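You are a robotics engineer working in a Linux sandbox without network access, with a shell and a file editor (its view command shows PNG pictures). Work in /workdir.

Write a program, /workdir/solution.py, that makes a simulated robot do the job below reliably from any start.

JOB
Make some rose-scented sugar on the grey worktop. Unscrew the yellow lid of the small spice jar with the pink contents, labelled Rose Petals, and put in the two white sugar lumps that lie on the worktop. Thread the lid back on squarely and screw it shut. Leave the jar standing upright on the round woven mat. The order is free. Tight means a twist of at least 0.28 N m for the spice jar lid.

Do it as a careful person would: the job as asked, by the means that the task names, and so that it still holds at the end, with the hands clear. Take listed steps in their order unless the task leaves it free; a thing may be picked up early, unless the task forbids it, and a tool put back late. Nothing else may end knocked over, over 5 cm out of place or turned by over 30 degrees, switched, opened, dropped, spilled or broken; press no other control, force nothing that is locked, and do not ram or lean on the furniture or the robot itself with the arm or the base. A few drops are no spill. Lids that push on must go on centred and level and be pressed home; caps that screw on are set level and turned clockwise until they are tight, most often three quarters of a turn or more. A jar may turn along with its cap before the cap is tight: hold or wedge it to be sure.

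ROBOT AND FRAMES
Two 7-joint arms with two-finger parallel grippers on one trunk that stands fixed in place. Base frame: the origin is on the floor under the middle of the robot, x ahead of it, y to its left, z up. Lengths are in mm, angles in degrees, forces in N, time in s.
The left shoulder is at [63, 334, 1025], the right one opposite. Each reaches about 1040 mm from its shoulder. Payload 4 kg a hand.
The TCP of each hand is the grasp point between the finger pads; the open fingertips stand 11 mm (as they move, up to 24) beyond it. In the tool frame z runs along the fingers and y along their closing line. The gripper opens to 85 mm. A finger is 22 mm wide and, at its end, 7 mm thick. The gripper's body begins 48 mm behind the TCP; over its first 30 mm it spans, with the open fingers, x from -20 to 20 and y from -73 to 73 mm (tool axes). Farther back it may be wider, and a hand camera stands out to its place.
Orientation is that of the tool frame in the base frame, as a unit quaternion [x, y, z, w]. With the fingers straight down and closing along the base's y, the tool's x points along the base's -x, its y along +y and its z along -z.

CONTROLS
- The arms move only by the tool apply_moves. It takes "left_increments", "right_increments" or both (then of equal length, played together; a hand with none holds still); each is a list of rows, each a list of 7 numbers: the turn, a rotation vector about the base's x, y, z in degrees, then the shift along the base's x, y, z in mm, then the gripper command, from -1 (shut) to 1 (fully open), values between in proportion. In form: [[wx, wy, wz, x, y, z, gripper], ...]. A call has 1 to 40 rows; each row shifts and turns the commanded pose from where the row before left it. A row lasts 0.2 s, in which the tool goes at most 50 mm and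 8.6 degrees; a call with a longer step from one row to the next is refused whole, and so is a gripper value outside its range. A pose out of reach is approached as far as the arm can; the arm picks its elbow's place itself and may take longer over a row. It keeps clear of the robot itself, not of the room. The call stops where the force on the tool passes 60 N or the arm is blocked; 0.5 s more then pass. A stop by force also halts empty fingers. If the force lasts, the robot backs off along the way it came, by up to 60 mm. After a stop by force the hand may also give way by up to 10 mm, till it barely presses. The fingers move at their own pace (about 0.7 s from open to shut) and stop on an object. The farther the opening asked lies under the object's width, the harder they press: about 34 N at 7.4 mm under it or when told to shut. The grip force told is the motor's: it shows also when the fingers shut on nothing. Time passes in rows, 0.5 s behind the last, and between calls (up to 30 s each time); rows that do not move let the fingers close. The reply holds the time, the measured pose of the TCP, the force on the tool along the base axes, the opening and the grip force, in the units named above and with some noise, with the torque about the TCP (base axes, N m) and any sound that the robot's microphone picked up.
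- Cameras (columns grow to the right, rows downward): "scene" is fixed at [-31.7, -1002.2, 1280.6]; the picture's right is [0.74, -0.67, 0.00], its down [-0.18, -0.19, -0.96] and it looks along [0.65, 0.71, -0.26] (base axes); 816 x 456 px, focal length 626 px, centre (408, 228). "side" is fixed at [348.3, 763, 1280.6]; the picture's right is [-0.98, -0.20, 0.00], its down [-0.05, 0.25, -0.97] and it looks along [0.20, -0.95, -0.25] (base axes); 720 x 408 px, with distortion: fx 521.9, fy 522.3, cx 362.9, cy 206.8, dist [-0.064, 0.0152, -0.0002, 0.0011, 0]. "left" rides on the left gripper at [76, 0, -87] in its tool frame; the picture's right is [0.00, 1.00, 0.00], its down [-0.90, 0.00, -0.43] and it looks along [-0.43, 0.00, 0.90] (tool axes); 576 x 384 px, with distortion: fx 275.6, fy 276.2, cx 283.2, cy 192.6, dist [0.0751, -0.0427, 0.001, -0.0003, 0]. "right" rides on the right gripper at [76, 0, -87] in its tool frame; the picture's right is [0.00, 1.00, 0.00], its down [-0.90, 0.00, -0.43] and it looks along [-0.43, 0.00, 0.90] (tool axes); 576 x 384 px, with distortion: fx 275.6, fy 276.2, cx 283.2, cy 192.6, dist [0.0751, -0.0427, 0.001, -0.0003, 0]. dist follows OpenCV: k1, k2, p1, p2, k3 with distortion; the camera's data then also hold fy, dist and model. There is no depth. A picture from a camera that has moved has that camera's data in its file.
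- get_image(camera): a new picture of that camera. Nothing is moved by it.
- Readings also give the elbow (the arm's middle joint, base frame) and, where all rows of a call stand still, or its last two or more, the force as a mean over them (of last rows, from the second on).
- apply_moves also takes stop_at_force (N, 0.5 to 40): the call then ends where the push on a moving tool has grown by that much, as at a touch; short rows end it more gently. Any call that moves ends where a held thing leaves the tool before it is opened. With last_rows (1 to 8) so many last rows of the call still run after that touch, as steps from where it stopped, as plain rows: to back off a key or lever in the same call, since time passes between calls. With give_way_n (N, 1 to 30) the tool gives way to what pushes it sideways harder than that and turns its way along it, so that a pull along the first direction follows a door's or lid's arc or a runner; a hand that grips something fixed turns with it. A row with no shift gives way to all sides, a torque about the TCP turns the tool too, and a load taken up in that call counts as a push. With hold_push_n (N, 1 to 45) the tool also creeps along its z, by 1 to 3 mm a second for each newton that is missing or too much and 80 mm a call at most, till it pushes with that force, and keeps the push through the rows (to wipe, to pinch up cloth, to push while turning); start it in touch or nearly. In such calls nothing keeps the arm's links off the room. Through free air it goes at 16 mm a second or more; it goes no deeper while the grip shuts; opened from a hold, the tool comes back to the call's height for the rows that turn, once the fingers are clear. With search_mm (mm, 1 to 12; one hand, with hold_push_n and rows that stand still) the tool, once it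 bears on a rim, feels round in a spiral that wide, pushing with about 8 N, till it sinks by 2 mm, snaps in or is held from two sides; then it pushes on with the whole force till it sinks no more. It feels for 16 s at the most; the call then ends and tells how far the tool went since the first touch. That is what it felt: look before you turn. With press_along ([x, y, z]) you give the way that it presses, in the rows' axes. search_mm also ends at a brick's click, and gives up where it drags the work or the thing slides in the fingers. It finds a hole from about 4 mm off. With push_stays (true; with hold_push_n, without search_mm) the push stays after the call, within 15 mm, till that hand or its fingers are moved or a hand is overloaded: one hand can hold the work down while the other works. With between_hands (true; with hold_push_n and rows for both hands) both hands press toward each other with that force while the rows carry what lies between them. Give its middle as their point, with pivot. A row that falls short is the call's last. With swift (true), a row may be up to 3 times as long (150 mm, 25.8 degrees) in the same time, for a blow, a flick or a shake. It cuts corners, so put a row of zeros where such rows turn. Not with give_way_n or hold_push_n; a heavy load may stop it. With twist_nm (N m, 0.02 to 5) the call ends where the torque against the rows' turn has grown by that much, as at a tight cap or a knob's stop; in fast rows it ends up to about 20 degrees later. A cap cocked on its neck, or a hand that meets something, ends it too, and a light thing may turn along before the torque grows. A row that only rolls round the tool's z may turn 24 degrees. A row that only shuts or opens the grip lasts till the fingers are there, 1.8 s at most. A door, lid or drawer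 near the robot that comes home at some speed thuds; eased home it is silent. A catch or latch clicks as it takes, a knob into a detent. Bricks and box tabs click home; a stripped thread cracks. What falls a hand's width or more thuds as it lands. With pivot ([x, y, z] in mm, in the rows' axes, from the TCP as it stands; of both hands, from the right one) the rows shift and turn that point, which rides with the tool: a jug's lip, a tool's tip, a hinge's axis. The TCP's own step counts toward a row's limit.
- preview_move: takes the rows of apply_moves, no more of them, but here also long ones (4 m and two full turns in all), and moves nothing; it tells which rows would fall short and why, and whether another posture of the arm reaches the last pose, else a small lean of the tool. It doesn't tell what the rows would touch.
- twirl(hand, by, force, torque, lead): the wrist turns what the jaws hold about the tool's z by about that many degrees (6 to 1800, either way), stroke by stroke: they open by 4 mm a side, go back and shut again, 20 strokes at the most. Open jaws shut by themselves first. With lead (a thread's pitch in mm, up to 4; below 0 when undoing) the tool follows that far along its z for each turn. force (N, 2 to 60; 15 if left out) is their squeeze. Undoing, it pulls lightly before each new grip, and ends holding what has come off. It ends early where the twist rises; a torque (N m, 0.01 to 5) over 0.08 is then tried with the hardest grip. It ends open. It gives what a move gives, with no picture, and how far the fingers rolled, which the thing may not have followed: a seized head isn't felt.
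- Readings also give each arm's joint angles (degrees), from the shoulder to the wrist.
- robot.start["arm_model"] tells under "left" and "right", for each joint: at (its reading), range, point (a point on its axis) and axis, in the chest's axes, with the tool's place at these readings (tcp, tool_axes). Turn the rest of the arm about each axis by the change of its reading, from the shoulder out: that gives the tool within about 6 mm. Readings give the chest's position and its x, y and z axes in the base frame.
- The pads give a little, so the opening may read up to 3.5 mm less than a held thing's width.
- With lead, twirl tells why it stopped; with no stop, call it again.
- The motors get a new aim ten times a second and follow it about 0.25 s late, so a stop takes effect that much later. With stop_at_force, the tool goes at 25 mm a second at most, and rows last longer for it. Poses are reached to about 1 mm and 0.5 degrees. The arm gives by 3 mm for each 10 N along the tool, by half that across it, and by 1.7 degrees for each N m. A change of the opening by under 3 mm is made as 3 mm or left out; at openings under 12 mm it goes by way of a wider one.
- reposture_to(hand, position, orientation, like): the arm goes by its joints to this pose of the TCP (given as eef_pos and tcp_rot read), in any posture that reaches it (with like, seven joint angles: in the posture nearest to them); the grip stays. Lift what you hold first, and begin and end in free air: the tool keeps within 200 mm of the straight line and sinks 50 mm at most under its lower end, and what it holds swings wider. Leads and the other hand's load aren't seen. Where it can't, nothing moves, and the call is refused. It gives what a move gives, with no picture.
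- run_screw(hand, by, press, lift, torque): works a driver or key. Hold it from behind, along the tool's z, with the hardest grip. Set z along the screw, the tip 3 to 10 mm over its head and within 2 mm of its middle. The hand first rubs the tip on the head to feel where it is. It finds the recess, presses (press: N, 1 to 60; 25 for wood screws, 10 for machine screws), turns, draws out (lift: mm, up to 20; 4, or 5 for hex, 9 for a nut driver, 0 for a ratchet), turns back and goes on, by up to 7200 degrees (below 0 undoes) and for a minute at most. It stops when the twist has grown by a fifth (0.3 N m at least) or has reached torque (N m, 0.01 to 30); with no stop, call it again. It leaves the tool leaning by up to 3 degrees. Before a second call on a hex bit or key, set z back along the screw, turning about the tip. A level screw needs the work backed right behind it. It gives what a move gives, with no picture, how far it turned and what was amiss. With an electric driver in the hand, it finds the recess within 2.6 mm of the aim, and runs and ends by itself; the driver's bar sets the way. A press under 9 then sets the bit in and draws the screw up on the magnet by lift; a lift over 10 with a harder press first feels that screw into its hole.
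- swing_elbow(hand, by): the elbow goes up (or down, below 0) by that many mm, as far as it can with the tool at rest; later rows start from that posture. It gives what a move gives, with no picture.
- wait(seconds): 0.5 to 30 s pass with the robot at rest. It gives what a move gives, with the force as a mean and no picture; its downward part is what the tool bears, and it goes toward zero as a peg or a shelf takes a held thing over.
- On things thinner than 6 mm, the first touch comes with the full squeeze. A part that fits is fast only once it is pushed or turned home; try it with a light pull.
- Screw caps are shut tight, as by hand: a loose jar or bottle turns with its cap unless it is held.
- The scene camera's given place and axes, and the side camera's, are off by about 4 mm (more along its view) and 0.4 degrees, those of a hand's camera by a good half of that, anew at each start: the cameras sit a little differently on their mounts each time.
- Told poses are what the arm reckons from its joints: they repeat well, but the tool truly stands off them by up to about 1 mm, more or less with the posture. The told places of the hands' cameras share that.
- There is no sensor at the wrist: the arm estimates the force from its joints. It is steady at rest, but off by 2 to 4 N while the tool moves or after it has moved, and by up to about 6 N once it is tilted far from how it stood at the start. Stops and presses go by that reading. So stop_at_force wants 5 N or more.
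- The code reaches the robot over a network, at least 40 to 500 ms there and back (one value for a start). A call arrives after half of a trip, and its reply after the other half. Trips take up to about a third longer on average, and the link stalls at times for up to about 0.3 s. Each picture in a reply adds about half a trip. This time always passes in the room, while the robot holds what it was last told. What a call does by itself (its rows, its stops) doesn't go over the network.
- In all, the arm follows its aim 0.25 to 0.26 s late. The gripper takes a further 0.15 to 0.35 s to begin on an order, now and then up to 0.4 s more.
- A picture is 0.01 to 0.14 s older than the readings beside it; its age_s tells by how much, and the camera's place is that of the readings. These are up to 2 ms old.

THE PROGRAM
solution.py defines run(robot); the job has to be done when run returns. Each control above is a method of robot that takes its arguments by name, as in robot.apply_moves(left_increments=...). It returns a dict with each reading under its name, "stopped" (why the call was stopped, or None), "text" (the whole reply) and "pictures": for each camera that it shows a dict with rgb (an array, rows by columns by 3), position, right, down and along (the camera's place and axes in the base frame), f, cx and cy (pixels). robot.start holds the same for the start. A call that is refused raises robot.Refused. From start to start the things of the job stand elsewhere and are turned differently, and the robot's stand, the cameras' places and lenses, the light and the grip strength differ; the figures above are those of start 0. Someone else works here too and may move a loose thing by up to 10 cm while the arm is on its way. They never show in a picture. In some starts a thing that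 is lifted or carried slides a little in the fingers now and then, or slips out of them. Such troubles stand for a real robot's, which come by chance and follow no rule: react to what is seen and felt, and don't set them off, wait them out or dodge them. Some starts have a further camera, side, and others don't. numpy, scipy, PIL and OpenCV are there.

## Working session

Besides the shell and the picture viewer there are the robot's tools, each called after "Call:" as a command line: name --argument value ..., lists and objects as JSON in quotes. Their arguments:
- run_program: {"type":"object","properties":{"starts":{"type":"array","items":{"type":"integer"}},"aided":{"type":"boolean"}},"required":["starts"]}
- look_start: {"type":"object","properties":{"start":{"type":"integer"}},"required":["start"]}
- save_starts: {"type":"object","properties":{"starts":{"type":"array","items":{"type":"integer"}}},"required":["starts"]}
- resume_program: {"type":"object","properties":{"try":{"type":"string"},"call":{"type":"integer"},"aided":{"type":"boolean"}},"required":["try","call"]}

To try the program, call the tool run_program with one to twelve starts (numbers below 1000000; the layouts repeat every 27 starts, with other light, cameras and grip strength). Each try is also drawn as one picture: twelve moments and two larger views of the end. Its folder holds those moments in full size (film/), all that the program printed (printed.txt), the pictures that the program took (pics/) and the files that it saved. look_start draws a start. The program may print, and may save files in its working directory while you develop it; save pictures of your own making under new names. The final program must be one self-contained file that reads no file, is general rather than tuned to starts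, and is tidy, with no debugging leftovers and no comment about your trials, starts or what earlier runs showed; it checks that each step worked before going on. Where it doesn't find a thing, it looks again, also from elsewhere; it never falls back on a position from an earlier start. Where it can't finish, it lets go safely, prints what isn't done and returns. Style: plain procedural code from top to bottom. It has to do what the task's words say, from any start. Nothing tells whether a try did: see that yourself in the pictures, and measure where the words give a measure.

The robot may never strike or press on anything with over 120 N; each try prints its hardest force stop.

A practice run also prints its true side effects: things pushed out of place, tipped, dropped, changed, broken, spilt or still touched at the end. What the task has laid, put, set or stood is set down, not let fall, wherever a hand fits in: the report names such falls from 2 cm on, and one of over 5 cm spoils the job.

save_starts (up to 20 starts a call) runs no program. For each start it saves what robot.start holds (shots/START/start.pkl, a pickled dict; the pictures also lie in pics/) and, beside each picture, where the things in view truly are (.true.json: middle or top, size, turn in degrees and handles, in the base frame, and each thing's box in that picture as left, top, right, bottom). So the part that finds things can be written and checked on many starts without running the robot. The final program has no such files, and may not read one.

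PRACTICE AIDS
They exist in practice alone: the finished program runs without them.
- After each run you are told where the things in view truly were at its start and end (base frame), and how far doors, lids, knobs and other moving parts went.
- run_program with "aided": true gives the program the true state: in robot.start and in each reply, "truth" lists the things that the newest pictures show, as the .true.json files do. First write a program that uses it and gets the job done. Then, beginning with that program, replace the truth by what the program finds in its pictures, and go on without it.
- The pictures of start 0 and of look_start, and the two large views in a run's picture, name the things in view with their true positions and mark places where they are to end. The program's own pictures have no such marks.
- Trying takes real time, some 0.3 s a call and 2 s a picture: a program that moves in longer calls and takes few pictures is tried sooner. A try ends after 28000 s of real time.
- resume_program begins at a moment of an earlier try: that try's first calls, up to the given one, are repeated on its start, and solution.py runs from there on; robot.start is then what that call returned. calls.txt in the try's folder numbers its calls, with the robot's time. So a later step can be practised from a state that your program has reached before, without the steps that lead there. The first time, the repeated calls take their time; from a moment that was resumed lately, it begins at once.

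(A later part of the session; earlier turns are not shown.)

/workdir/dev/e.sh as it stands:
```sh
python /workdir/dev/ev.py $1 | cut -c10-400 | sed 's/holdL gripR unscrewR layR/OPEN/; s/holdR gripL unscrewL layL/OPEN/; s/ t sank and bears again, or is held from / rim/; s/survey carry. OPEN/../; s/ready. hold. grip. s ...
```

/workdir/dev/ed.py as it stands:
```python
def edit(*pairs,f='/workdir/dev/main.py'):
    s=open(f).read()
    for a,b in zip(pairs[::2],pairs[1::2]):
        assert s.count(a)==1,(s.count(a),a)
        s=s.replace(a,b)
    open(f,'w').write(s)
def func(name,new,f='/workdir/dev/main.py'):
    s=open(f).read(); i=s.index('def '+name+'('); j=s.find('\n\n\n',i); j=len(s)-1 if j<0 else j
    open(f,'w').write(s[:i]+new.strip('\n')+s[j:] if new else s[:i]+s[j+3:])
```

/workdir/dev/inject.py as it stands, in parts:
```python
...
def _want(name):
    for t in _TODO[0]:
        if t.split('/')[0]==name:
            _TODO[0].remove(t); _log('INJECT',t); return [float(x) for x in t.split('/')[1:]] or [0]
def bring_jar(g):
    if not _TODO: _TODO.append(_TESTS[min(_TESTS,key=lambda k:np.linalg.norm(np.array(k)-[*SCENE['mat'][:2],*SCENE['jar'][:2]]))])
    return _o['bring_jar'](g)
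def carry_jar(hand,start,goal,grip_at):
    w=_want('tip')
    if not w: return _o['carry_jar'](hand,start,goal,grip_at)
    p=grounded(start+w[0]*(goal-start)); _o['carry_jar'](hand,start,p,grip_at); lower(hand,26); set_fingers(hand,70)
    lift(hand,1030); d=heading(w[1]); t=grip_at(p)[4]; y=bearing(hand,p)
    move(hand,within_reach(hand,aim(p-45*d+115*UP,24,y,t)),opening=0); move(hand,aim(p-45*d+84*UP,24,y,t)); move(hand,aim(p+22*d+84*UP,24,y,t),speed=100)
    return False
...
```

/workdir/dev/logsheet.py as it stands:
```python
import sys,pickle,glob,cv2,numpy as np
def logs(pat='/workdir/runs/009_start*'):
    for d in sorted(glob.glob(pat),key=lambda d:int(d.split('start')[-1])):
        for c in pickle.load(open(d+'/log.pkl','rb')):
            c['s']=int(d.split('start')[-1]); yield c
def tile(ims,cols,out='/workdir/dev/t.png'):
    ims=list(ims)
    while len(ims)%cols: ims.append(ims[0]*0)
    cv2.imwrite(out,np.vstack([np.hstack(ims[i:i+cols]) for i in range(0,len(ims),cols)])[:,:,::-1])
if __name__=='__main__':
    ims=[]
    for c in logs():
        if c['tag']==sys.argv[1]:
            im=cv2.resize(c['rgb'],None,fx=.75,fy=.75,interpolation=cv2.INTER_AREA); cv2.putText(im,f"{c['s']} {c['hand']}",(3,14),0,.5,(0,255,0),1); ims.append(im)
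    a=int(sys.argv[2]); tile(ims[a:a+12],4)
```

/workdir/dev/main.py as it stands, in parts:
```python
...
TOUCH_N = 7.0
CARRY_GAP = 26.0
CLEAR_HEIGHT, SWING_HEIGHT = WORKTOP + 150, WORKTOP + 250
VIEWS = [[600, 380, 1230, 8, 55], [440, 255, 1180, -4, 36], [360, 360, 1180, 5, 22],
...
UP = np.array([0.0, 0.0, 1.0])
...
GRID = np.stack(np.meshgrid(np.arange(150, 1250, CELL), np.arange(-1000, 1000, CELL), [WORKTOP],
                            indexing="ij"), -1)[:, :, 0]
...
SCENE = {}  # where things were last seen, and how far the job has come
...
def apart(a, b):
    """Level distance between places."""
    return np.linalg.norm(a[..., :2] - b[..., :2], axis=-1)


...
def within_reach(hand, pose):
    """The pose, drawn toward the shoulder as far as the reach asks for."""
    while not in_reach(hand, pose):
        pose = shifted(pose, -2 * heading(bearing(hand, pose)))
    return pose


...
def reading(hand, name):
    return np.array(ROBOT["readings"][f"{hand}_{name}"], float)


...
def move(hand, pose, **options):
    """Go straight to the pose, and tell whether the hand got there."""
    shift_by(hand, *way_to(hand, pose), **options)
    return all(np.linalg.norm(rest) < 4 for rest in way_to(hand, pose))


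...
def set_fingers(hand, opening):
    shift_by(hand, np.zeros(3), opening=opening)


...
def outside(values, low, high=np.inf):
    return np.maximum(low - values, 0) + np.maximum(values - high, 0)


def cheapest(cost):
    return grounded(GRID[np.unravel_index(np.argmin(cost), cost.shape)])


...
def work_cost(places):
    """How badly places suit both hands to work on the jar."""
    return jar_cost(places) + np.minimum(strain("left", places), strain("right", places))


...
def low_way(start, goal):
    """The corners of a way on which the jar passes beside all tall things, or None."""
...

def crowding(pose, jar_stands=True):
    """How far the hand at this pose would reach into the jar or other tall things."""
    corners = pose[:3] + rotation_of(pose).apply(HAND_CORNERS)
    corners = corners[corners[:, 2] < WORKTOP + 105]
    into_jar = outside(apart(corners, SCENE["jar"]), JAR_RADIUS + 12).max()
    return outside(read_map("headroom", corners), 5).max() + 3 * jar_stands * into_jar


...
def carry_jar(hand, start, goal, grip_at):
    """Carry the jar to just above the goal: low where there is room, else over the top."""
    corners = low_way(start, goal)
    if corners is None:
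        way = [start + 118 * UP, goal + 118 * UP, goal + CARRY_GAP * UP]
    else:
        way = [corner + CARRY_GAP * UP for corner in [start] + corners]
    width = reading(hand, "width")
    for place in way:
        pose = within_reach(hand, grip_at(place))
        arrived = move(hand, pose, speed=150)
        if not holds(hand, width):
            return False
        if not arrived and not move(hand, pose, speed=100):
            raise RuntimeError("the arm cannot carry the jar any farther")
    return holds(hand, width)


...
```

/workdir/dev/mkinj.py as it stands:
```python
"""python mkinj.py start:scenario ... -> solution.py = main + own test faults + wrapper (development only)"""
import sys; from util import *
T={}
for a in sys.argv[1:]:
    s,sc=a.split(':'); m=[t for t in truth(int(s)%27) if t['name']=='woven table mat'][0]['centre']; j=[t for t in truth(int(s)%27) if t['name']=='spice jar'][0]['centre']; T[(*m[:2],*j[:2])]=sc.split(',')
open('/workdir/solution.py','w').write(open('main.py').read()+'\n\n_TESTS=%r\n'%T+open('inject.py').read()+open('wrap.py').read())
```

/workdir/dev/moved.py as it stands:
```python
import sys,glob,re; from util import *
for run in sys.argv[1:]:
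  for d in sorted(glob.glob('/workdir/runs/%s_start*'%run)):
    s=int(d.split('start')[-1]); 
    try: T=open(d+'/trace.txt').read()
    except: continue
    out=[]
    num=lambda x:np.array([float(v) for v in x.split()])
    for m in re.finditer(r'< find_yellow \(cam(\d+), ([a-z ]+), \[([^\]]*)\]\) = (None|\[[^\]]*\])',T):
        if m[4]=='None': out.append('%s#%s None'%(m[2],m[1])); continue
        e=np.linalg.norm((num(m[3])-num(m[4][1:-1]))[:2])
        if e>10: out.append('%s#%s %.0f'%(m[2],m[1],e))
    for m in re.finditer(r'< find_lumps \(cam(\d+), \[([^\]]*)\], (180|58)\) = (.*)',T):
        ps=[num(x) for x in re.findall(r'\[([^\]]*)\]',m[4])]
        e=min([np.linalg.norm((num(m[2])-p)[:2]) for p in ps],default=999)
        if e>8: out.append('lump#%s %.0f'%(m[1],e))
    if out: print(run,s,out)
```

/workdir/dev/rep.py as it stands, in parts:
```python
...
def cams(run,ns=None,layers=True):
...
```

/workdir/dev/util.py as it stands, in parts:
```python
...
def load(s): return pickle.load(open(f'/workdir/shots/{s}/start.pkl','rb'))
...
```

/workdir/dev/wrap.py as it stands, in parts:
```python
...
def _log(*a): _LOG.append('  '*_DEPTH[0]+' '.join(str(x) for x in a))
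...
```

View /workdir/runs/020_start443385/film.png

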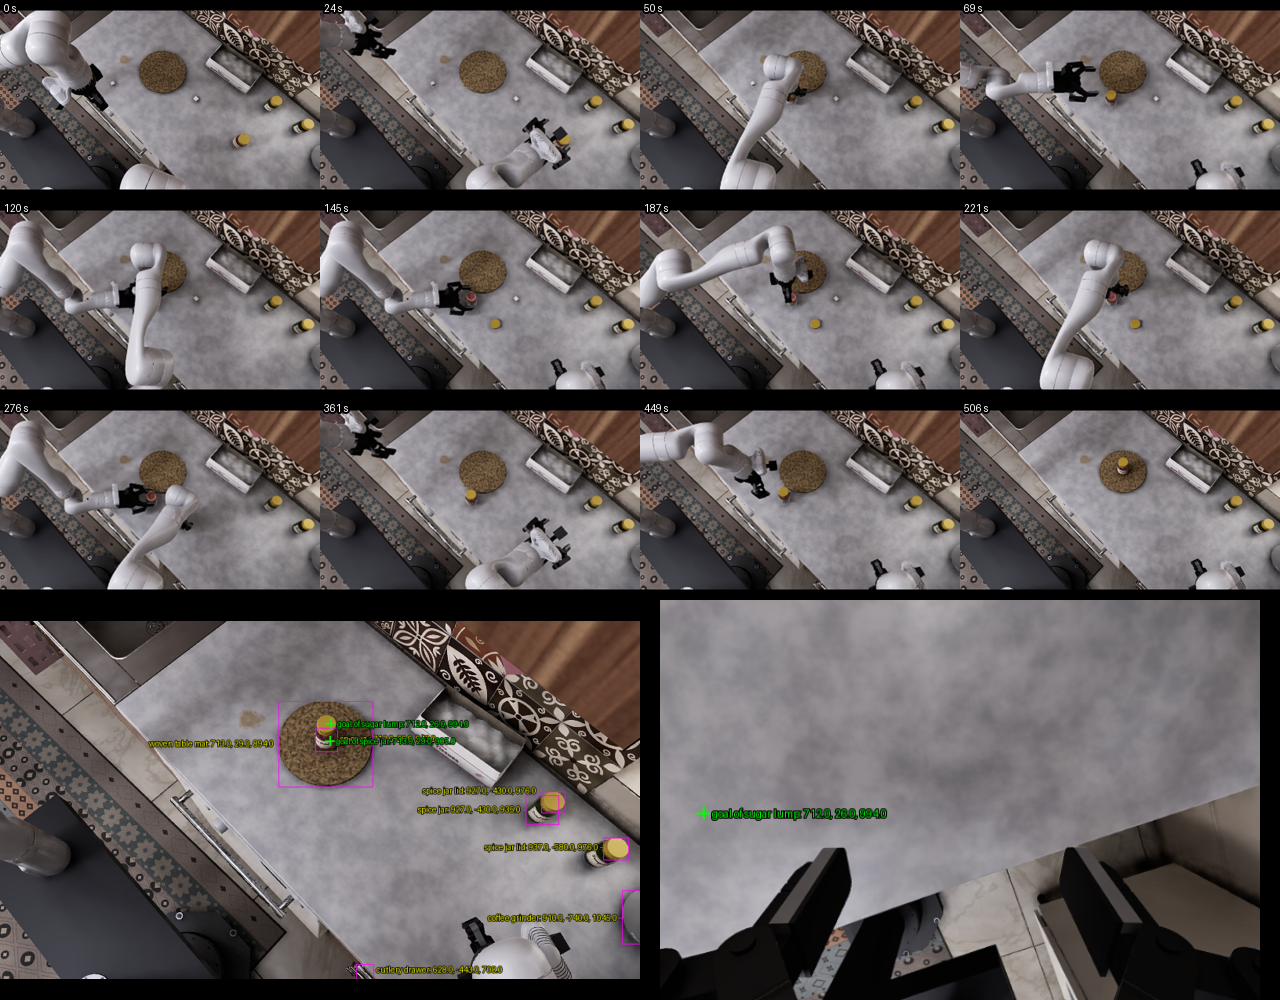

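Call:
run_program --starts '[676431,964846,183116,443883,25897,386186,724902,497239,324872,691803,285103,129989]'

```text
start 676431: the program ran to its end; ended at 344 s after 150 calls; force stops 0; side effects: none; picture: runs/021_start676431/film.png
truly, at the start (base frame, mm): spice jar middle [810.0, -601.0, 935.0], turned -163.0 degrees; woven table mat middle [530.0, -119.0, 894.0], turned 103.0 degrees; sugar lump middle [428.0, -522.0, 897.0], turned -101.0 degrees; sugar lump middle [725.0, 120.0, 897.0], turned 35.0 degrees; dishwasher program dial middle [408.0, 90.0, 772.0], turned to 0.0 degrees (shut 0.0, open 240.0); dishwasher start button middle [417.0, -190.0, 766.0], slid to -0.0 (shut 0.0, open 2.0); dishwasher power button middle [417.0, 150.0, 766.0], slid to -0.0 (shut 0.0, open 2.0)
truly, at the end (base frame, mm): spice jar middle [536.0, -120.0, 943.0], turned -119.0 degrees; woven table mat middle [531.0, -121.0, 894.0], turned 103.0 degrees; sugar lump middle [539.0, -125.0, 924.0], turned -62.0 degrees; sugar lump middle [535.0, -120.0, 909.0], turned 48.0 degrees; hanging mug middle [887.0, 509.0, 1317.0], turned -90.0 degrees; spice jar lid middle [890.0, -526.0, 976.0], turned -81.0 degrees; spice jar lid middle [880.0, -376.0, 976.0], turned -69.0 degrees; spice jar middle [890.0, -526.0, 935.0], turned -81.0 degrees; coffee grinder speed dial middle [839.0, -740.0, 986.0], turned to 0.0 degrees (shut 0.0, open 120.0); spice jar lid middle [536.0, -120.0, 984.0], turned 150.0 degrees; spice jar middle [880.0, -376.0, 935.0], turned -69.0 degrees; cutlery drawer middle [628.0, -443.0, 708.0], slid to 0.0 (shut 0.0, open 368.0); coffee grinder middle [910.0, -740.0, 1045.0], turned -90.0 degrees
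truly, parts that move: dishwasher program dial turns from 0 (shut) to 240 (open) degrees: 0 at the start, 0 to 0 on the way, 0 at the end; dishwasher start button slides from 0 (shut) to 2 (open) mm: -0 at the start, -0 to -0 on the way, -0 at the end; dishwasher power button slides from 0 (shut) to 2 (open) mm: -0 at the start, -0 to -0 on the way, -0 at the end; extractor switch turns from -8 (shut) to 8 (open) degrees: -8 at the start, -8 to -8 on the way, -8 at the end; coffee grinder speed dial turns from 0 (shut) to 120 (open) degrees: 0 at the start, 0 to 0 on the way, 0 at the end; air fryer temperature dial turns from 0 (shut) to 270 (open) degrees: 0 at the start, 0 to 0 on the way, 0 at the end; cutlery drawer slides from 0 (shut) to 368 (open) mm: 0 at the start, 0 to 0 on the way, 0 at the end; air fryer basket slides from 0 (shut) to 195 (open) mm: 0 at the start, 0 to 0 on the way, 0 at the end
The job is done.
t=344

start 964846: the program ran to its end; ended at 328 s after 150 calls; force stops 0; side effects: none; picture: runs/021_start964846/film.png
truly, at the start (base frame, mm): spice jar middle [782.0, -518.0, 935.0], turned -53.0 degrees; woven table mat middle [607.0, 84.0, 894.0], turned 96.0 degrees; sugar lump middle [643.0, -304.0, 897.0], turned 109.0 degrees; sugar lump middle [549.0, -123.0, 897.0], turned 89.0 degrees
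truly, at the end (base frame, mm): spice jar middle [578.0, 93.0, 943.0], turned -7.0 degrees; woven table mat middle [608.0, 85.0, 894.0], turned 96.0 degrees; sugar lump middle [577.0, 94.0, 909.0], turned 123.0 degrees; sugar lump middle [573.0, 99.0, 924.0], turned 47.0 degrees; coffee grinder speed dial middle [889.0, -690.0, 986.0], turned to 0.0 degrees (shut 0.0, open 120.0); spice jar lid middle [940.0, -471.0, 976.0], turned -81.0 degrees; spice jar lid middle [578.0, 93.0, 984.0], turned -97.0 degrees
truly, parts that move: dishwasher power button slides from 0 (shut) to 2 (open) mm: -0 at the start, -0 to -0 on the way, -0 at the end; dishwasher program dial turns from 0 (shut) to 240 (open) degrees: 0 at the start, 0 to 0 on the way, 0 at the end; dishwasher start button slides from 0 (shut) to 2 (open) mm: -0 at the start, -0 to -0 on the way, -0 at the end; coffee grinder speed dial turns from 0 (shut) to 120 (open) degrees: 0 at the start, 0 to 0 on the way, 0 at the end; cutlery drawer slides from 0 (shut) to 368 (open) mm: 0 at the start, 0 to 0 on the way, 0 at the end; extractor switch turns from -8 (shut) to 8 (open) degrees: -8 at the start, -8 to -8 on the way, -8 at the end; air fryer temperature dial turns from 0 (shut) to 270 (open) degrees: 0 at the start, 0 to 0 on the way, 0 at the end; air fryer basket slides from 0 (shut) to 195 (open) mm: 0 at the start, 0 to 0 on the way, 0 at the end
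The job is done.
t=328

start 183116: the program ran to its end; ended at 366 s after 149 calls; force stops 0; side effects: none; picture: runs/021_start183116/film.png
truly, at the start (base frame, mm): spice jar middle [829.0, -362.0, 935.0], turned -161.0 degrees; woven table mat middle [592.0, -160.0, 894.0], turned -111.0 degrees; sugar lump middle [826.0, -261.0, 897.0], turned 174.0 degrees; sugar lump middle [648.0, 202.0, 897.0], turned 8.0 degrees; dishwasher program dial middle [408.0, 90.0, 772.0], turned to 0.0 degrees (shut 0.0, open 240.0); dishwasher power button middle [417.0, 150.0, 766.0], slid to -0.0 (shut 0.0, open 2.0); dishwasher start button middle [417.0, -190.0, 766.0], slid to -0.0 (shut 0.0, open 2.0)
truly, at the end (base frame, mm): spice jar middle [590.0, -159.0, 943.0], turned -147.0 degrees; woven table mat middle [592.0, -162.0, 894.0], turned -111.0 degrees; sugar lump middle [586.0, -162.0, 909.0], turned -171.0 degrees; sugar lump middle [586.0, -163.0, 924.0], turned -52.0 degrees; spice jar lid middle [590.0, -159.0, 984.0], turned 125.0 degrees; coffee grinder speed dial middle [839.0, -740.0, 986.0], turned to 0.0 degrees (shut 0.0, open 120.0); spice jar lid middle [943.0, -430.0, 976.0], turned -69.0 degrees; cutlery drawer middle [628.0, -443.0, 708.0], slid to 0.0 (shut 0.0, open 368.0); coffee grinder middle [910.0, -740.0, 1045.0], turned -90.0 degrees; spice jar lid middle [953.0, -580.0, 976.0], turned -81.0 degrees
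truly, parts that move: dishwasher program dial turns from 0 (shut) to 240 (open) degrees: 0 at the start, 0 to 0 on the way, 0 at the end; dishwasher power button slides from 0 (shut) to 2 (open) mm: -0 at the start, -0 to -0 on the way, -0 at the end; dishwasher start button slides from 0 (shut) to 2 (open) mm: -0 at the start, -0 to -0 on the way, -0 at the end; extractor switch turns from -8 (shut) to 8 (open) degrees: -8 at the start, -8 to -8 on the way, -8 at the end; coffee grinder speed dial turns from 0 (shut) to 120 (open) degrees: 0 at the start, 0 to 0 on the way, 0 at the end; cutlery drawer slides from 0 (shut) to 368 (open) mm: 0 at the start, 0 to 0 on the way, 0 at the end; serving tool drawer slides from 0 (shut) to 368 (open) mm: 0 at the start, 0 to 0 on the way, 0 at the end
The job is done.
t=366

start 443883: the program ran to its end; ended at 359 s after 149 calls; force stops 0; side effects: none; picture: runs/021_start443883/film.png
truly, at the start (base frame, mm): spice jar middle [913.0, -533.0, 935.0], turned -36.0 degrees; woven table mat middle [601.0, 32.0, 894.0], turned 20.0 degrees; sugar lump middle [682.0, -345.0, 897.0], turned -143.0 degrees; sugar lump middle [711.0, 224.0, 897.0], turned -12.0 degrees; dishwasher program dial middle [408.0, 90.0, 772.0], turned to 0.0 degrees (shut 0.0, open 240.0); dishwasher power button middle [417.0, 150.0, 766.0], slid to -0.0 (shut 0.0, open 2.0); dishwasher start button middle [417.0, -190.0, 766.0], slid to -0.0 (shut 0.0, open 2.0)
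truly, at the end (base frame, mm): spice jar middle [572.0, 53.0, 943.0], turned 22.0 degrees; woven table mat middle [602.0, 37.0, 894.0], turned 20.0 degrees; sugar lump middle [569.0, 52.0, 909.0], turned -140.0 degrees; sugar lump middle [578.0, 59.0, 924.0], turned -32.0 degrees; hanging mug middle [887.0, 509.0, 1317.0], turned -90.0 degrees; spice jar lid middle [890.0, -383.0, 976.0], turned -81.0 degrees; coffee grinder speed dial middle [839.0, -740.0, 986.0], turned to 0.0 degrees (shut 0.0, open 120.0); hanging mug middle [887.0, 649.0, 1317.0], turned -90.0 degrees; spice jar middle [890.0, -383.0, 935.0], turned -81.0 degrees; cutlery drawer middle [628.0, -443.0, 708.0], slid to 0.0 (shut 0.0, open 368.0); coffee grinder middle [910.0, -740.0, 1045.0], turned -90.0 degrees
truly, parts that move: dishwasher program dial turns from 0 (shut) to 240 (open) degrees: 0 at the start, 0 to 0 on the way, 0 at the end; dishwasher power button slides from 0 (shut) to 2 (open) mm: -0 at the start, -0 to -0 on the way, -0 at the end; dishwasher start button slides from 0 (shut) to 2 (open) mm: -0 at the start, -0 to -0 on the way, -0 at the end; extractor switch turns from -8 (shut) to 8 (open) degrees: -8 at the start, -8 to -8 on the way, -8 at the end; coffee grinder speed dial turns from 0 (shut) to 120 (open) degrees: 0 at the start, 0 to 0 on the way, 0 at the end; cutlery drawer slides from 0 (shut) to 368 (open) mm: 0 at the start, 0 to 0 on the way, 0 at the end
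The job is done.
t=359

start 25897: the program ran to its end; ended at 378 s after 151 calls; force stops 0; side effects: none; picture: runs/021_start25897/film.png
truly, at the start (base frame, mm): spice jar middle [973.0, -412.0, 935.0], turned 178.0 degrees; woven table mat middle [625.0, -230.0, 894.0], turned -90.0 degrees; sugar lump middle [431.0, -220.0, 897.0], turned 164.0 degrees; sugar lump middle [615.0, 106.0, 897.0], turned 175.0 degrees; dishwasher program dial middle [408.0, 40.0, 772.0], turned to 0.0 degrees (shut 0.0, open 240.0); dishwasher power button middle [417.0, 100.0, 766.0], slid to -0.0 (shut 0.0, open 2.0); dishwasher start button middle [417.0, -240.0, 766.0], slid to -0.0 (shut 0.0, open 2.0)
truly, at the end (base frame, mm): spice jar middle [623.0, -227.0, 943.0], turned -167.0 degrees; woven table mat middle [628.0, -229.0, 894.0], turned -90.0 degrees; sugar lump middle [624.0, -227.0, 924.0], turned -171.0 degrees; sugar lump middle [624.0, -228.0, 909.0], turned -172.0 degrees; spice jar lid middle [815.0, -480.0, 976.0], turned -69.0 degrees; spice jar lid middle [623.0, -227.0, 984.0], turned 101.0 degrees; spice jar middle [815.0, -480.0, 935.0], turned -69.0 degrees; spice jar lid middle [825.0, -630.0, 976.0], turned -81.0 degrees; spice jar middle [825.0, -630.0, 935.0], turned -81.0 degrees; hanging mug middle [887.0, 599.0, 1317.0], turned -90.0 degrees; cutlery drawer middle [628.0, -493.0, 708.0], slid to 0.0 (shut 0.0, open 368.0)
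truly, parts that move: dishwasher program dial turns from 0 (shut) to 240 (open) degrees: 0 at the start, 0 to 0 on the way, 0 at the end; dishwasher power button slides from 0 (shut) to 2 (open) mm: -0 at the start, -0 to -0 on the way, -0 at the end; dishwasher start button slides from 0 (shut) to 2 (open) mm: -0 at the start, -0 to -0 on the way, -0 at the end; extractor switch turns from -8 (shut) to 8 (open) degrees: -8 at the start, -8 to -8 on the way, -8 at the end; coffee grinder speed dial turns from 0 (shut) to 120 (open) degrees: 0 at the start, 0 to 0 on the way, 0 at the end; cutlery drawer slides from 0 (shut) to 368 (open) mm: 0 at the start, 0 to 0 on the way, 0 at the end; serving tool drawer slides from 0 (shut) to 368 (open) mm: 0 at the start, 0 to 0 on the way, 0 at the end
The job is done.
t=378

start 386186: the program ran to its end; ended at 405 s after 185 calls; force stops 0; side effects: none; picture: runs/021_start386186/film.png
truly, at the start (base frame, mm): spice jar middle [709.0, -457.0, 935.0], turned -29.0 degrees; woven table mat middle [731.0, -18.0, 894.0], turned 117.0 degrees; sugar lump middle [448.0, -374.0, 897.0], turned -13.0 degrees; sugar lump middle [470.0, 125.0, 897.0], turned 63.0 degrees; dishwasher program dial middle [408.0, 90.0, 772.0], turned to 0.0 degrees (shut 0.0, open 240.0); dishwasher start button middle [417.0, -190.0, 766.0], slid to -0.0 (shut 0.0, open 2.0)
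truly, at the end (base frame, mm): spice jar middle [731.0, -17.0, 943.0], turned 7.0 degrees; woven table mat middle [731.0, -18.0, 894.0], turned 117.0 degrees; sugar lump middle [736.0, -20.0, 924.0], turned 11.0 degrees; sugar lump middle [732.0, -15.0, 909.0], turned 26.0 degrees; hanging mug middle [887.0, 509.0, 1317.0], turned -90.0 degrees; coffee grinder speed dial middle [839.0, -740.0, 986.0], turned to 0.0 degrees (shut 0.0, open 120.0); hanging mug middle [887.0, 649.0, 1317.0], turned -90.0 degrees; cutlery drawer middle [628.0, -443.0, 708.0], slid to 0.0 (shut 0.0, open 368.0); coffee grinder middle [910.0, -740.0, 1045.0], turned -90.0 degrees
truly, parts that move: dishwasher program dial turns from 0 (shut) to 240 (open) degrees: 0 at the start, 0 to 0 on the way, 0 at the end; dishwasher start button slides from 0 (shut) to 2 (open) mm: -0 at the start, -0 to -0 on the way, -0 at the end; extractor switch turns from -8 (shut) to 8 (open) degrees: -8 at the start, -8 to -8 on the way, -8 at the end; coffee grinder speed dial turns from 0 (shut) to 120 (open) degrees: 0 at the start, 0 to 0 on the way, 0 at the end; cutlery drawer slides from 0 (shut) to 368 (open) mm: 0 at the start, 0 to 0 on the way, 0 at the end
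The job is done.
t=405

start 724902: the program ran to its end; ended at 322 s after 147 calls; force stops 0; side effects: none; picture: runs/021_start724902/film.png
truly, at the start (base frame, mm): spice jar middle [680.0, -383.0, 935.0], turned 67.0 degrees; woven table mat middle [619.0, -180.0, 894.0], turned -90.0 degrees; sugar lump middle [465.0, -221.0, 897.0], turned 122.0 degrees; sugar lump middle [567.0, 46.0, 897.0], turned -113.0 degrees; spice jar lid middle [680.0, -383.0, 976.0], turned 67.0 degrees; dishwasher program dial middle [408.0, 90.0, 772.0], turned to 0.0 degrees (shut 0.0, open 240.0); dishwasher start button middle [417.0, -190.0, 766.0], slid to -0.0 (shut 0.0, open 2.0); dishwasher power button middle [417.0, 150.0, 766.0], slid to -0.0 (shut 0.0, open 2.0)
truly, at the end (base frame, mm): spice jar middle [609.0, -178.0, 943.0], turned 92.0 degrees; woven table mat middle [620.0, -180.0, 894.0], turned -90.0 degrees; sugar lump middle [608.0, -177.0, 909.0], turned 112.0 degrees; sugar lump middle [600.0, -173.0, 924.0], turned -173.0 degrees; spice jar lid middle [809.0, -430.0, 976.0], turned -69.0 degrees; spice jar lid middle [819.0, -580.0, 976.0], turned -81.0 degrees; spice jar middle [809.0, -430.0, 935.0], turned -69.0 degrees; spice jar middle [819.0, -580.0, 935.0], turned -81.0 degrees; spice jar lid middle [609.0, -178.0, 984.0], turned -3.0 degrees; coffee grinder speed dial middle [839.0, -740.0, 986.0], turned to 0.0 degrees (shut 0.0, open 120.0); coffee grinder middle [910.0, -740.0, 1045.0], turned -90.0 degrees
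truly, parts that move: dishwasher program dial turns from 0 (shut) to 240 (open) degrees: 0 at the start, 0 to 0 on the way, 0 at the end; dishwasher start button slides from 0 (shut) to 2 (open) mm: -0 at the start, -0 to -0 on the way, -0 at the end; dishwasher power button slides from 0 (shut) to 2 (open) mm: -0 at the start, -0 to -0 on the way, -0 at the end; extractor switch turns from -8 (shut) to 8 (open) degrees: -8 at the start, -8 to -8 on the way, -8 at the end; coffee grinder speed dial turns from 0 (shut) to 120 (open) degrees: 0 at the start, 0 to 0 on the way, 0 at the end
The job is done.
t=322

start 497239: the program ran to its end; ended at 388 s after 153 calls; force stops 0; side effects: none; picture: runs/021_start497239/film.png
truly, at the start (base frame, mm): spice jar middle [774.0, -661.0, 935.0], turned 155.0 degrees; woven table mat middle [691.0, -193.0, 894.0], turned 172.0 degrees; sugar lump middle [766.0, -343.0, 897.0], turned 168.0 degrees; sugar lump middle [643.0, 182.0, 897.0], turned 106.0 degrees; dishwasher program dial middle [408.0, 90.0, 772.0], turned to 0.0 degrees (shut 0.0, open 240.0); dishwasher start button middle [417.0, -190.0, 766.0], slid to -0.0 (shut 0.0, open 2.0)
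truly, at the end (base frame, mm): spice jar middle [656.0, -201.0, 943.0], turned -176.0 degrees; woven table mat middle [695.0, -193.0, 894.0], turned 171.0 degrees; sugar lump middle [657.0, -200.0, 909.0], turned -173.0 degrees; sugar lump middle [655.0, -194.0, 924.0], turned 86.0 degrees; spice jar lid middle [656.0, -201.0, 984.0], turned 94.0 degrees; coffee grinder speed dial middle [839.0, -740.0, 986.0], turned to 0.0 degrees (shut 0.0, open 120.0); cutlery drawer middle [628.0, -443.0, 708.0], slid to 0.0 (shut 0.0, open 368.0); spice jar lid middle [951.0, -430.0, 976.0], turned -69.0 degrees
truly, parts that move: dishwasher program dial turns from 0 (shut) to 240 (open) degrees: 0 at the start, 0 to 0 on the way, 0 at the end; dishwasher start button slides from 0 (shut) to 2 (open) mm: -0 at the start, -0 to -0 on the way, -0 at the end; extractor switch turns from -8 (shut) to 8 (open) degrees: -8 at the start, -8 to -8 on the way, -8 at the end; coffee grinder speed dial turns from 0 (shut) to 120 (open) degrees: 0 at the start, 0 to 0 on the way, 0 at the end; air fryer temperature dial turns from 0 (shut) to 270 (open) degrees: 0 at the start, 0 to 0 on the way, 0 at the end; air fryer basket slides from 0 (shut) to 195 (open) mm: 0 at the start, 0 to 0 on the way, 0 at the end; air fryer timer dial turns from 0 (shut) to 270 (open) degrees: 0 at the start, 0 to 0 on the way, 0 at the end; cutlery drawer slides from 0 (shut) to 368 (open) mm: 0 at the start, 0 to 0 on the way, 0 at the end
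The job is done.
t=388

start 324872: the program ran to its end; ended at 387 s after 150 calls; force stops 0; side effects: none; picture: runs/021_start324872/film.png
truly, at the start (base frame, mm): spice jar middle [803.0, -618.0, 935.0], turned -72.0 degrees; woven table mat middle [551.0, 11.0, 894.0], turned 89.0 degrees; sugar lump middle [741.0, -289.0, 897.0], turned 154.0 degrees; sugar lump middle [755.0, 105.0, 897.0], turned -169.0 degrees; dishwasher start button middle [467.0, -240.0, 766.0], slid to -0.0 (shut 0.0, open 2.0)
truly, at the end (base frame, mm): spice jar middle [569.0, 40.0, 943.0], turned -9.0 degrees; woven table mat middle [552.0, 12.0, 894.0], turned 89.0 degrees; sugar lump middle [572.0, 38.0, 909.0], turned -143.0 degrees; sugar lump middle [569.0, 38.0, 924.0], turned 149.0 degrees; hanging mug middle [937.0, 459.0, 1317.0], turned -90.0 degrees; spice jar lid middle [940.0, -466.0, 976.0], turned -81.0 degrees; hanging mug middle [937.0, 599.0, 1317.0], turned -90.0 degrees
truly, parts that move: dishwasher start button slides from 0 (shut) to 2 (open) mm: -0 at the start, -0 to -0 on the way, -0 at the end; dishwasher power button slides from 0 (shut) to 2 (open) mm: -0 at the start, -0 to -0 on the way, -0 at the end; coffee grinder speed dial turns from 0 (shut) to 120 (open) degrees: 0 at the start, 0 to 0 on the way, 0 at the end; extractor switch turns from -8 (shut) to 8 (open) degrees: -8 at the start, -8 to -8 on the way, -8 at the end; cutlery drawer slides from 0 (shut) to 368 (open) mm: 0 at the start, 0 to 0 on the way, 0 at the end; air fryer temperature dial turns from 0 (shut) to 270 (open) degrees: 0 at the start, 0 to 0 on the way, 0 at the end; air fryer basket slides from 0 (shut) to 195 (open) mm: 0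 at the start, 0 to 0 on the way, 0 at the end; dishwasher program dial turns from 0 (shut) to 240 (open) degrees: 0 at the start, 0 to 0 on the way, 0 at the end
The job is done.
t=387

start 691803: the program ran to its end; ended at 350 s after 154 calls; force stops 0; side effects: none; picture: runs/021_start691803/film.png
truly, at the start (base frame, mm): spice jar middle [941.0, -538.0, 935.0], turned 162.0 degrees; woven table mat middle [627.0, 29.0, 894.0], turned 13.0 degrees; sugar lump middle [575.0, -134.0, 897.0], turned -118.0 degrees; sugar lump middle [620.0, 225.0, 897.0], turned 176.0 degrees; dishwasher program dial middle [408.0, 90.0, 772.0], turned to 0.0 degrees (shut 0.0, open 240.0); dishwasher start button middle [417.0, -190.0, 766.0], slid to -0.0 (shut 0.0, open 2.0)
truly, at the end (base frame, mm): spice jar middle [596.0, 50.0, 943.0], turned -150.0 degrees; woven table mat middle [628.0, 30.0, 894.0], turned 13.0 degrees; sugar lump middle [596.0, 51.0, 909.0], turned -119.0 degrees; sugar lump middle [597.0, 50.0, 924.0], turned 151.0 degrees; hanging mug middle [887.0, 509.0, 1317.0], turned -90.0 degrees; spice jar lid middle [890.0, -395.0, 976.0], turned -81.0 degrees; coffee grinder speed dial middle [839.0, -740.0, 986.0], turned to 0.0 degrees (shut 0.0, open 120.0); hanging mug middle [887.0, 649.0, 1317.0], turned -90.0 degrees; spice jar middle [890.0, -395.0, 935.0], turned -81.0 degrees; cutlery drawer middle [628.0, -443.0, 708.0], slid to 0.0 (shut 0.0, open 368.0); coffee grinder middle [910.0, -740.0, 1045.0], turned -90.0 degrees
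truly, parts that move: dishwasher program dial turns from 0 (shut) to 240 (open) degrees: 0 at the start, 0 to 0 on the way, 0 at the end; dishwasher start button slides from 0 (shut) to 2 (open) mm: -0 at the start, -0 to -0 on the way, -0 at the end; extractor switch turns from -8 (shut) to 8 (open) degrees: -8 at the start, -8 to -8 on the way, -8 at the end; coffee grinder speed dial turns from 0 (shut) to 120 (open) degrees: 0 at the start, 0 to 0 on the way, 0 at the end; cutlery drawer slides from 0 (shut) to 368 (open) mm: 0 at the start, 0 to 0 on the way, 0 at the end
The job is done.
t=350

start 285103: the program ran to its end; ended at 345 s after 153 calls; force stops 0; side effects: none; picture: runs/021_start285103/film.png
truly, at the start (base frame, mm): spice jar middle [919.0, 184.0, 935.0], turned 134.0 degrees; woven table mat middle [593.0, 480.0, 894.0], turned -45.0 degrees; sugar lump middle [644.0, 292.0, 897.0], turned -27.0 degrees; sugar lump middle [413.0, 423.0, 897.0], turned -66.0 degrees; dishwasher start button middle [429.0, 302.0, 766.0], slid to -0.0 (shut 0.0, open 2.0); dishwasher program dial middle [225.0, 493.0, 772.0], turned to 0.0 degrees (shut 0.0, open 240.0)
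truly, at the end (base frame, mm): spice jar middle [573.0, 455.0, 943.0], turned 161.0 degrees; woven table mat middle [592.0, 481.0, 894.0], turned -45.0 degrees; sugar lump middle [565.0, 460.0, 924.0], turned 19.0 degrees; sugar lump middle [569.0, 456.0, 909.0], turned -80.0 degrees; spice jar lid middle [573.0, 455.0, 984.0], turned 68.0 degrees; tissue box middle [756.0, 614.0, 926.0], turned -40.0 degrees
truly, parts that move: dishwasher start button slides from 0 (shut) to 2 (open) mm: -0 at the start, -0 to -0 on the way, -0 at the end; dishwasher program dial turns from 0 (shut) to 240 (open) degrees: 0 at the start, 0 to 0 on the way, 0 at the end; extractor switch turns from -8 (shut) to 8 (open) degrees: -8 at the start, -8 to -8 on the way, -8 at the end; coffee grinder speed dial turns from 0 (shut) to 120 (open) degrees: 0 at the start, 0 to 0 on the way, 0 at the end; cutlery drawer slides from 0 (shut) to 368 (open) mm: 0 at the start, 0 to 0 on the way, 0 at the end; air fryer temperature dial turns from 0 (shut) to 270 (open) degrees: 0 at the start, 0 to 0 on the way, 0 at the end; air fryer basket slides from 0 (shut) to 195 (open) mm: 0 at the start, 0 to 0 on the way, 0 at the end; dishwasher power button slides from 0 (shut) to 2 (open) mm: -0 at the start, -0 to -0 on the way, -0 at the end
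The job is done.
t=345

start 129989: the program ran to its end; ended at 384 s after 153 calls; force stops 0; side effects: none; picture: runs/021_start129989/film.png
truly, at the start (base frame, mm): spice jar middle [699.0, -536.0, 935.0], turned -101.0 degrees; woven table mat middle [612.0, -162.0, 894.0], turned 92.0 degrees; sugar lump middle [432.0, -309.0, 897.0], turned -142.0 degrees; sugar lump middle [673.0, 85.0, 897.0], turned -16.0 degrees; spice jar lid middle [699.0, -536.0, 976.0], turned -101.0 degrees; dishwasher program dial middle [408.0, 90.0, 772.0], turned to 0.0 degrees (shut 0.0, open 240.0); dishwasher start button middle [417.0, -190.0, 766.0], slid to -0.0 (shut 0.0, open 2.0); dishwasher power button middle [417.0, 150.0, 766.0], slid to -0.0 (shut 0.0, open 2.0)
truly, at the end (base frame, mm): spice jar middle [603.0, -162.0, 943.0], turned -66.0 degrees; woven table mat middle [613.0, -163.0, 894.0], turned 92.0 degrees; sugar lump middle [601.0, -166.0, 924.0], turned -166.0 degrees; sugar lump middle [603.0, -163.0, 909.0], turned -37.0 degrees; spice jar lid middle [603.0, -162.0, 984.0], turned -156.0 degrees; spice jar lid middle [890.0, -521.0, 976.0], turned -81.0 degrees; spice jar lid middle [880.0, -371.0, 976.0], turned -69.0 degrees; spice jar middle [890.0, -521.0, 935.0], turned -81.0 degrees; coffee grinder speed dial middle [839.0, -740.0, 986.0], turned to 0.0 degrees (shut 0.0, open 120.0); spice jar middle [880.0, -371.0, 935.0], turned -69.0 degrees; coffee grinder middle [910.0, -740.0, 1045.0], turned -90.0 degrees
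truly, parts that move: dishwasher program dial turns from 0 (shut) to 240 (open) degrees: 0 at the start, 0 to 0 on the way, 0 at the end; dishwasher start button slides from 0 (shut) to 2 (open) mm: -0 at the start, -0 to -0 on the way, -0 at the end; dishwasher power button slides from 0 (shut) to 2 (open) mm: -0 at the start, -0 to -0 on the way, -0 at the end; extractor switch turns from -8 (shut) to 8 (open) degrees: -8 at the start, -8 to -8 on the way, -8 at the end; coffee grinder speed dial turns from 0 (shut) to 120 (open) degrees: 0 at the start, 0 to 0 on the way, 0 at the end; air fryer temperature dial turns from 0 (shut) to 270 (open) degrees: 0 at the start, 0 to 0 on the way, 0 at the end
The job is done.
t=384
```

```bash
cd /workdir/dev; sh e.sh 021; python moved.py 021
```

```text
25897 .. pick dropR pick dropR survey SEAT !S screwR survey | ok t=378 
129989 .. pick dropL pick dropR survey SEAT !S screwR survey | ok t=384 
183116 .. pick dropR [#67 'thud'] pick dropL survey SEAT !S [#123 rim] screwR survey | ok t=366 
285103 .. pick dropL pick dropL survey SEAT screwL survey | ok t=345 
324872 .. pick dropR [#68 'thud'] pick dropL survey SEAT !S [#124 rim] screwL survey | ok t=387 
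386186 .. pick dropR pick dropR survey SEAT !S [#125 rim] screwR survey carryR survey | ok t=405 
443883 .. pick dropR pick dropL survey SEAT !S screwL survey | ok t=359 
497239 .. pick dropR pick dropR survey SEAT !S screwR survey | ok t=388 
676431 .. pick dropL pick dropR survey SEAT !S [#121 rim] screwR survey | ok t=344 
691803 .. pick dropL pick dropL survey SEAT screwL survey | ok t=350 
724902 .. pick dropR pick dropR survey SEAT screwR survey | ok t=322 
964846 .. pick dropR pick dropL survey SEAT screwL survey | ok t=328 
```

```bash
cd /workdir/dev
grep -l "low_way.*None" ../runs/0{17,18,20,21}_*/trace.txt; grep -h "low_way" ../runs/0{17,18,20,21}_*/trace.txt | grep "\], \[.*= (\[.*\], \[" | cut -c1-140; python - <<'EOF'
import sys; sys.path.insert(0,'/workdir/dev')
from ed import *
edit('''    return _o['bring_jar'](g)
''','''    w=_want('movemat')
    if w: SCENE['mat']=SCENE['mat']+[w[0],w[1],0]
    return _o['bring_jar'](g)
''',f='/workdir/dev/inject.py')
EOF
python mkinj.py 2163:movemat/-20/-95 2162:movemat/60/75,liddrop/0.5/0 2173:tip/0.12/100 2183:tip/0.1/300 2186:lumpdrop/0.95,seatdrop/0.3 2169:tip/0.15/60,liddrop/0.25/0
```

```text
../runs/017_start1084/trace.txt
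../runs/018_start1093/trace.txt
../runs/018_start1102/trace.txt
../runs/018_start1103/trace.txt
../runs/020_start203026/trace.txt
../runs/020_start660559/trace.txt
../runs/021_start25897/trace.txt
    < low_way ([ 913.4 -534.   890. ], [574.  52. 898.]) = ([ 790.9 -431.1  890. ], [574.  52. 898.])
    < low_way ([ 940.4 -537.7  890. ], [598.  48. 898.]) = ([ 860.4 -537.7  890. ], [598.  48. 898.])
    < low_way ([ 913.5 -533.8  890. ], [574.  52. 898.]) = ([ 790.9 -430.9  890. ], [574.  52. 898.])
    < low_way ([ 940.7 -538.   890. ], [598.  48. 898.]) = ([ 860.7 -538.   890. ], [598.  48. 898.])
```

```bash
cd /workdir/dev; cat > /tmp/v.py <<'EOF'
import sys; sys.path.insert(0,'/workdir/dev')
from rep import *; import re
ims=[];ims2=[];ims3=[]
for run in ['017_start1084','018_start1093','018_start1102','018_start1103']:
    L=pickle.load(open('/workdir/runs/%s/cams.pkl'%run,'rb'))
    i=[k for k,c in enumerate(L) if 'scene' in c][0]; S=L[i]['scene']; n=L[i+1]['n']
    r=S['room']; im=np.zeros(r.shape+(3,),np.uint8); im[r>0]=(90,90,90); im[r>24]=(150,150,150); im[r>46]=(220,220,220)
    j=((S['jar'][:2]-M.GRID[0,0,:2])/4).astype(int); cv2.circle(im,(j[1],j[0]),6,(255,0,0),1)
    im=im[110:240,70:240][::-1,::-1]; ims.append(cv2.resize(im,(340,260),interpolation=cv2.INTER_NEAREST))
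    c=cams(run,[n],False)[n]; ims2.append(cv2.resize(c['rgb'][:,37:-37],(340,260),interpolation=cv2.INTER_AREA))
tile(ims+ims2,4)
EOF
python /tmp/v.py
```

```text
(no output)
```

View /workdir/dev/t.png

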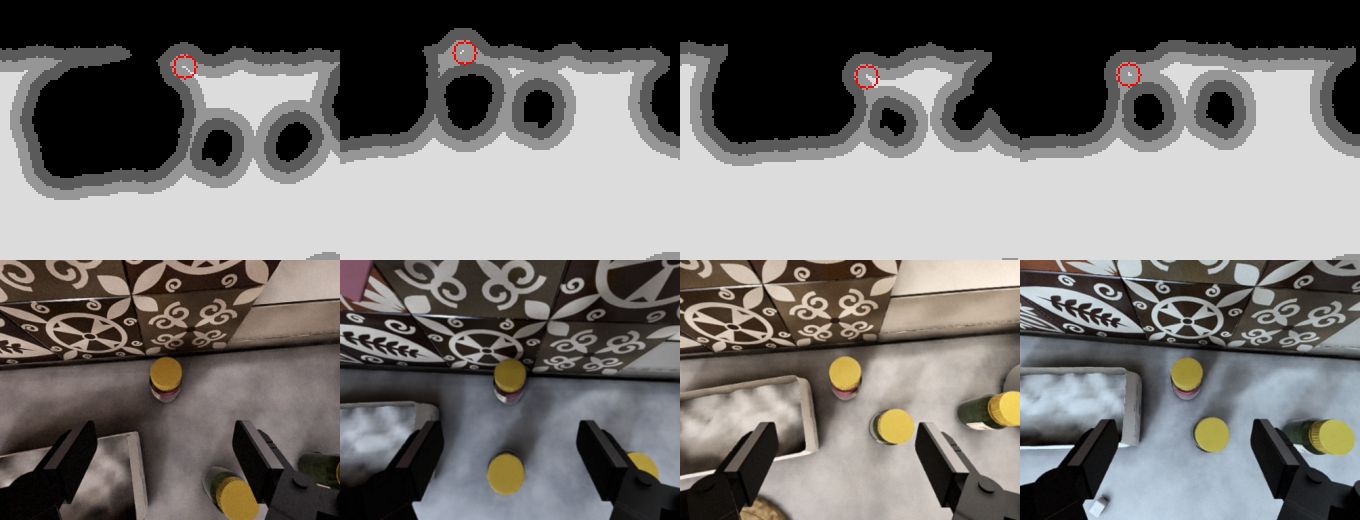

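```bash
cd /workdir/dev; cat > /tmp/e8.py <<'EOF'
import sys; sys.path.insert(0,'/workdir/dev')
from ed import *
edit('''def crowding(pose, jar_stands=True):''','''def jar_way(start, goal):
    """The places that the jar's foot passes: low, but at first over any things that hem it in."""
    corners = low_way(start, goal)
    if corners:
        return [corner + CARRY_GAP * UP for corner in [start] + corners]
    past = cheapest(apart(GRID, start) + 0.3 * apart(GRID, goal) + 10 * outside(SCENE["room"], 75))
    corners = low_way(past, goal)
    corners = [past] + corners if corners else [goal]
    high = [corner + HIGH_GAP * UP for corner in (start, corners[0])]
    return high + [corner + CARRY_GAP * UP for corner in corners]


def crowding(pose, jar_stands=True):''',
'''    """Carry the jar to just above the goal: low where there is room, else over the top."""
    corners = low_way(start, goal)
    if corners is None:
        way = [start + 118 * UP, goal + 118 * UP, goal + CARRY_GAP * UP]
    else:
        way = [corner + CARRY_GAP * UP for corner in [start] + corners]
    width = reading(hand, "width")
    for place in way:
''','''    """Carry the jar to just above the goal; False if it leaves the fingers on the way."""
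    width = reading(hand, "width")
    for place in jar_way(start, goal):
''','CARRY_GAP = 26.0\n','CARRY_GAP, HIGH_GAP = 26.0, 118.0\n')
edit('''    w=_want('tip')
''','''    w=_want('jardrop')
    if w:
        way=jar_way(start,goal); _log('WAY',way); move(hand,within_reach(hand,grip_at(way[0])),speed=150); move(hand,within_reach(hand,grip_at(way[0]+w[0]*(way[1]-way[0]))),speed=150); set_fingers(hand,60); set_fingers(hand,0); return False
    w=_want('tip')
''',f='/workdir/dev/inject.py')
EOF
python /tmp/e8.py; cat > /tmp/v.py <<'EOF'
import sys; sys.path.insert(0,'/workdir/dev')
from rep import *; import re
for run in ['017_start1084','020_start660559','021_start25897','018_start1093','020_start203026','018_start1102','018_start1103']:
    L=pickle.load(open('/workdir/runs/%s/cams.pkl'%run,'rb'))
    S=[c for c in L if 'scene' in c][0]['scene']; M.SCENE.update(S)
    print(run,[np.round(p).astype(int).tolist() for p in M.jar_way(S['jar'],M.cheapest(M.work_cost(M.GRID)))])
EOF
python /tmp/v.py; python mkinj.py 2163:movemat/-20/-95 2162:movemat/60/75,liddrop/0.5/0 2173:jardrop/0.05 2183:jardrop/1 2164:jardrop/0.3 2182:jardrop/0.5 2186:lumpdrop/0.95,seatdrop/0.3 2169:tip/0.15/60,liddrop/0.25/0
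```

```text
017_start1084 [[975, -410, 1008], [622, -228, 1016], [622, -228, 924]]
020_start660559 [[971, -413, 1008], [622, -228, 1016], [622, -228, 924]]
021_start25897 [[971, -408, 1008], [622, -228, 1016], [622, -228, 924]]
018_start1093 [[1005, -289, 1008], [794, -232, 1008], [794, -232, 916], [530, -144, 924]]
020_start203026 [[1006, -290, 1008], [790, -240, 1008], [790, -240, 916], [534, -148, 924]]
018_start1102 [[956, -415, 1008], [786, -408, 1008], [786, -408, 916], [658, -232, 924]]
018_start1103 [[961, -259, 1008], [794, -240, 1008], [794, -240, 916], [610, 128, 924]]
```

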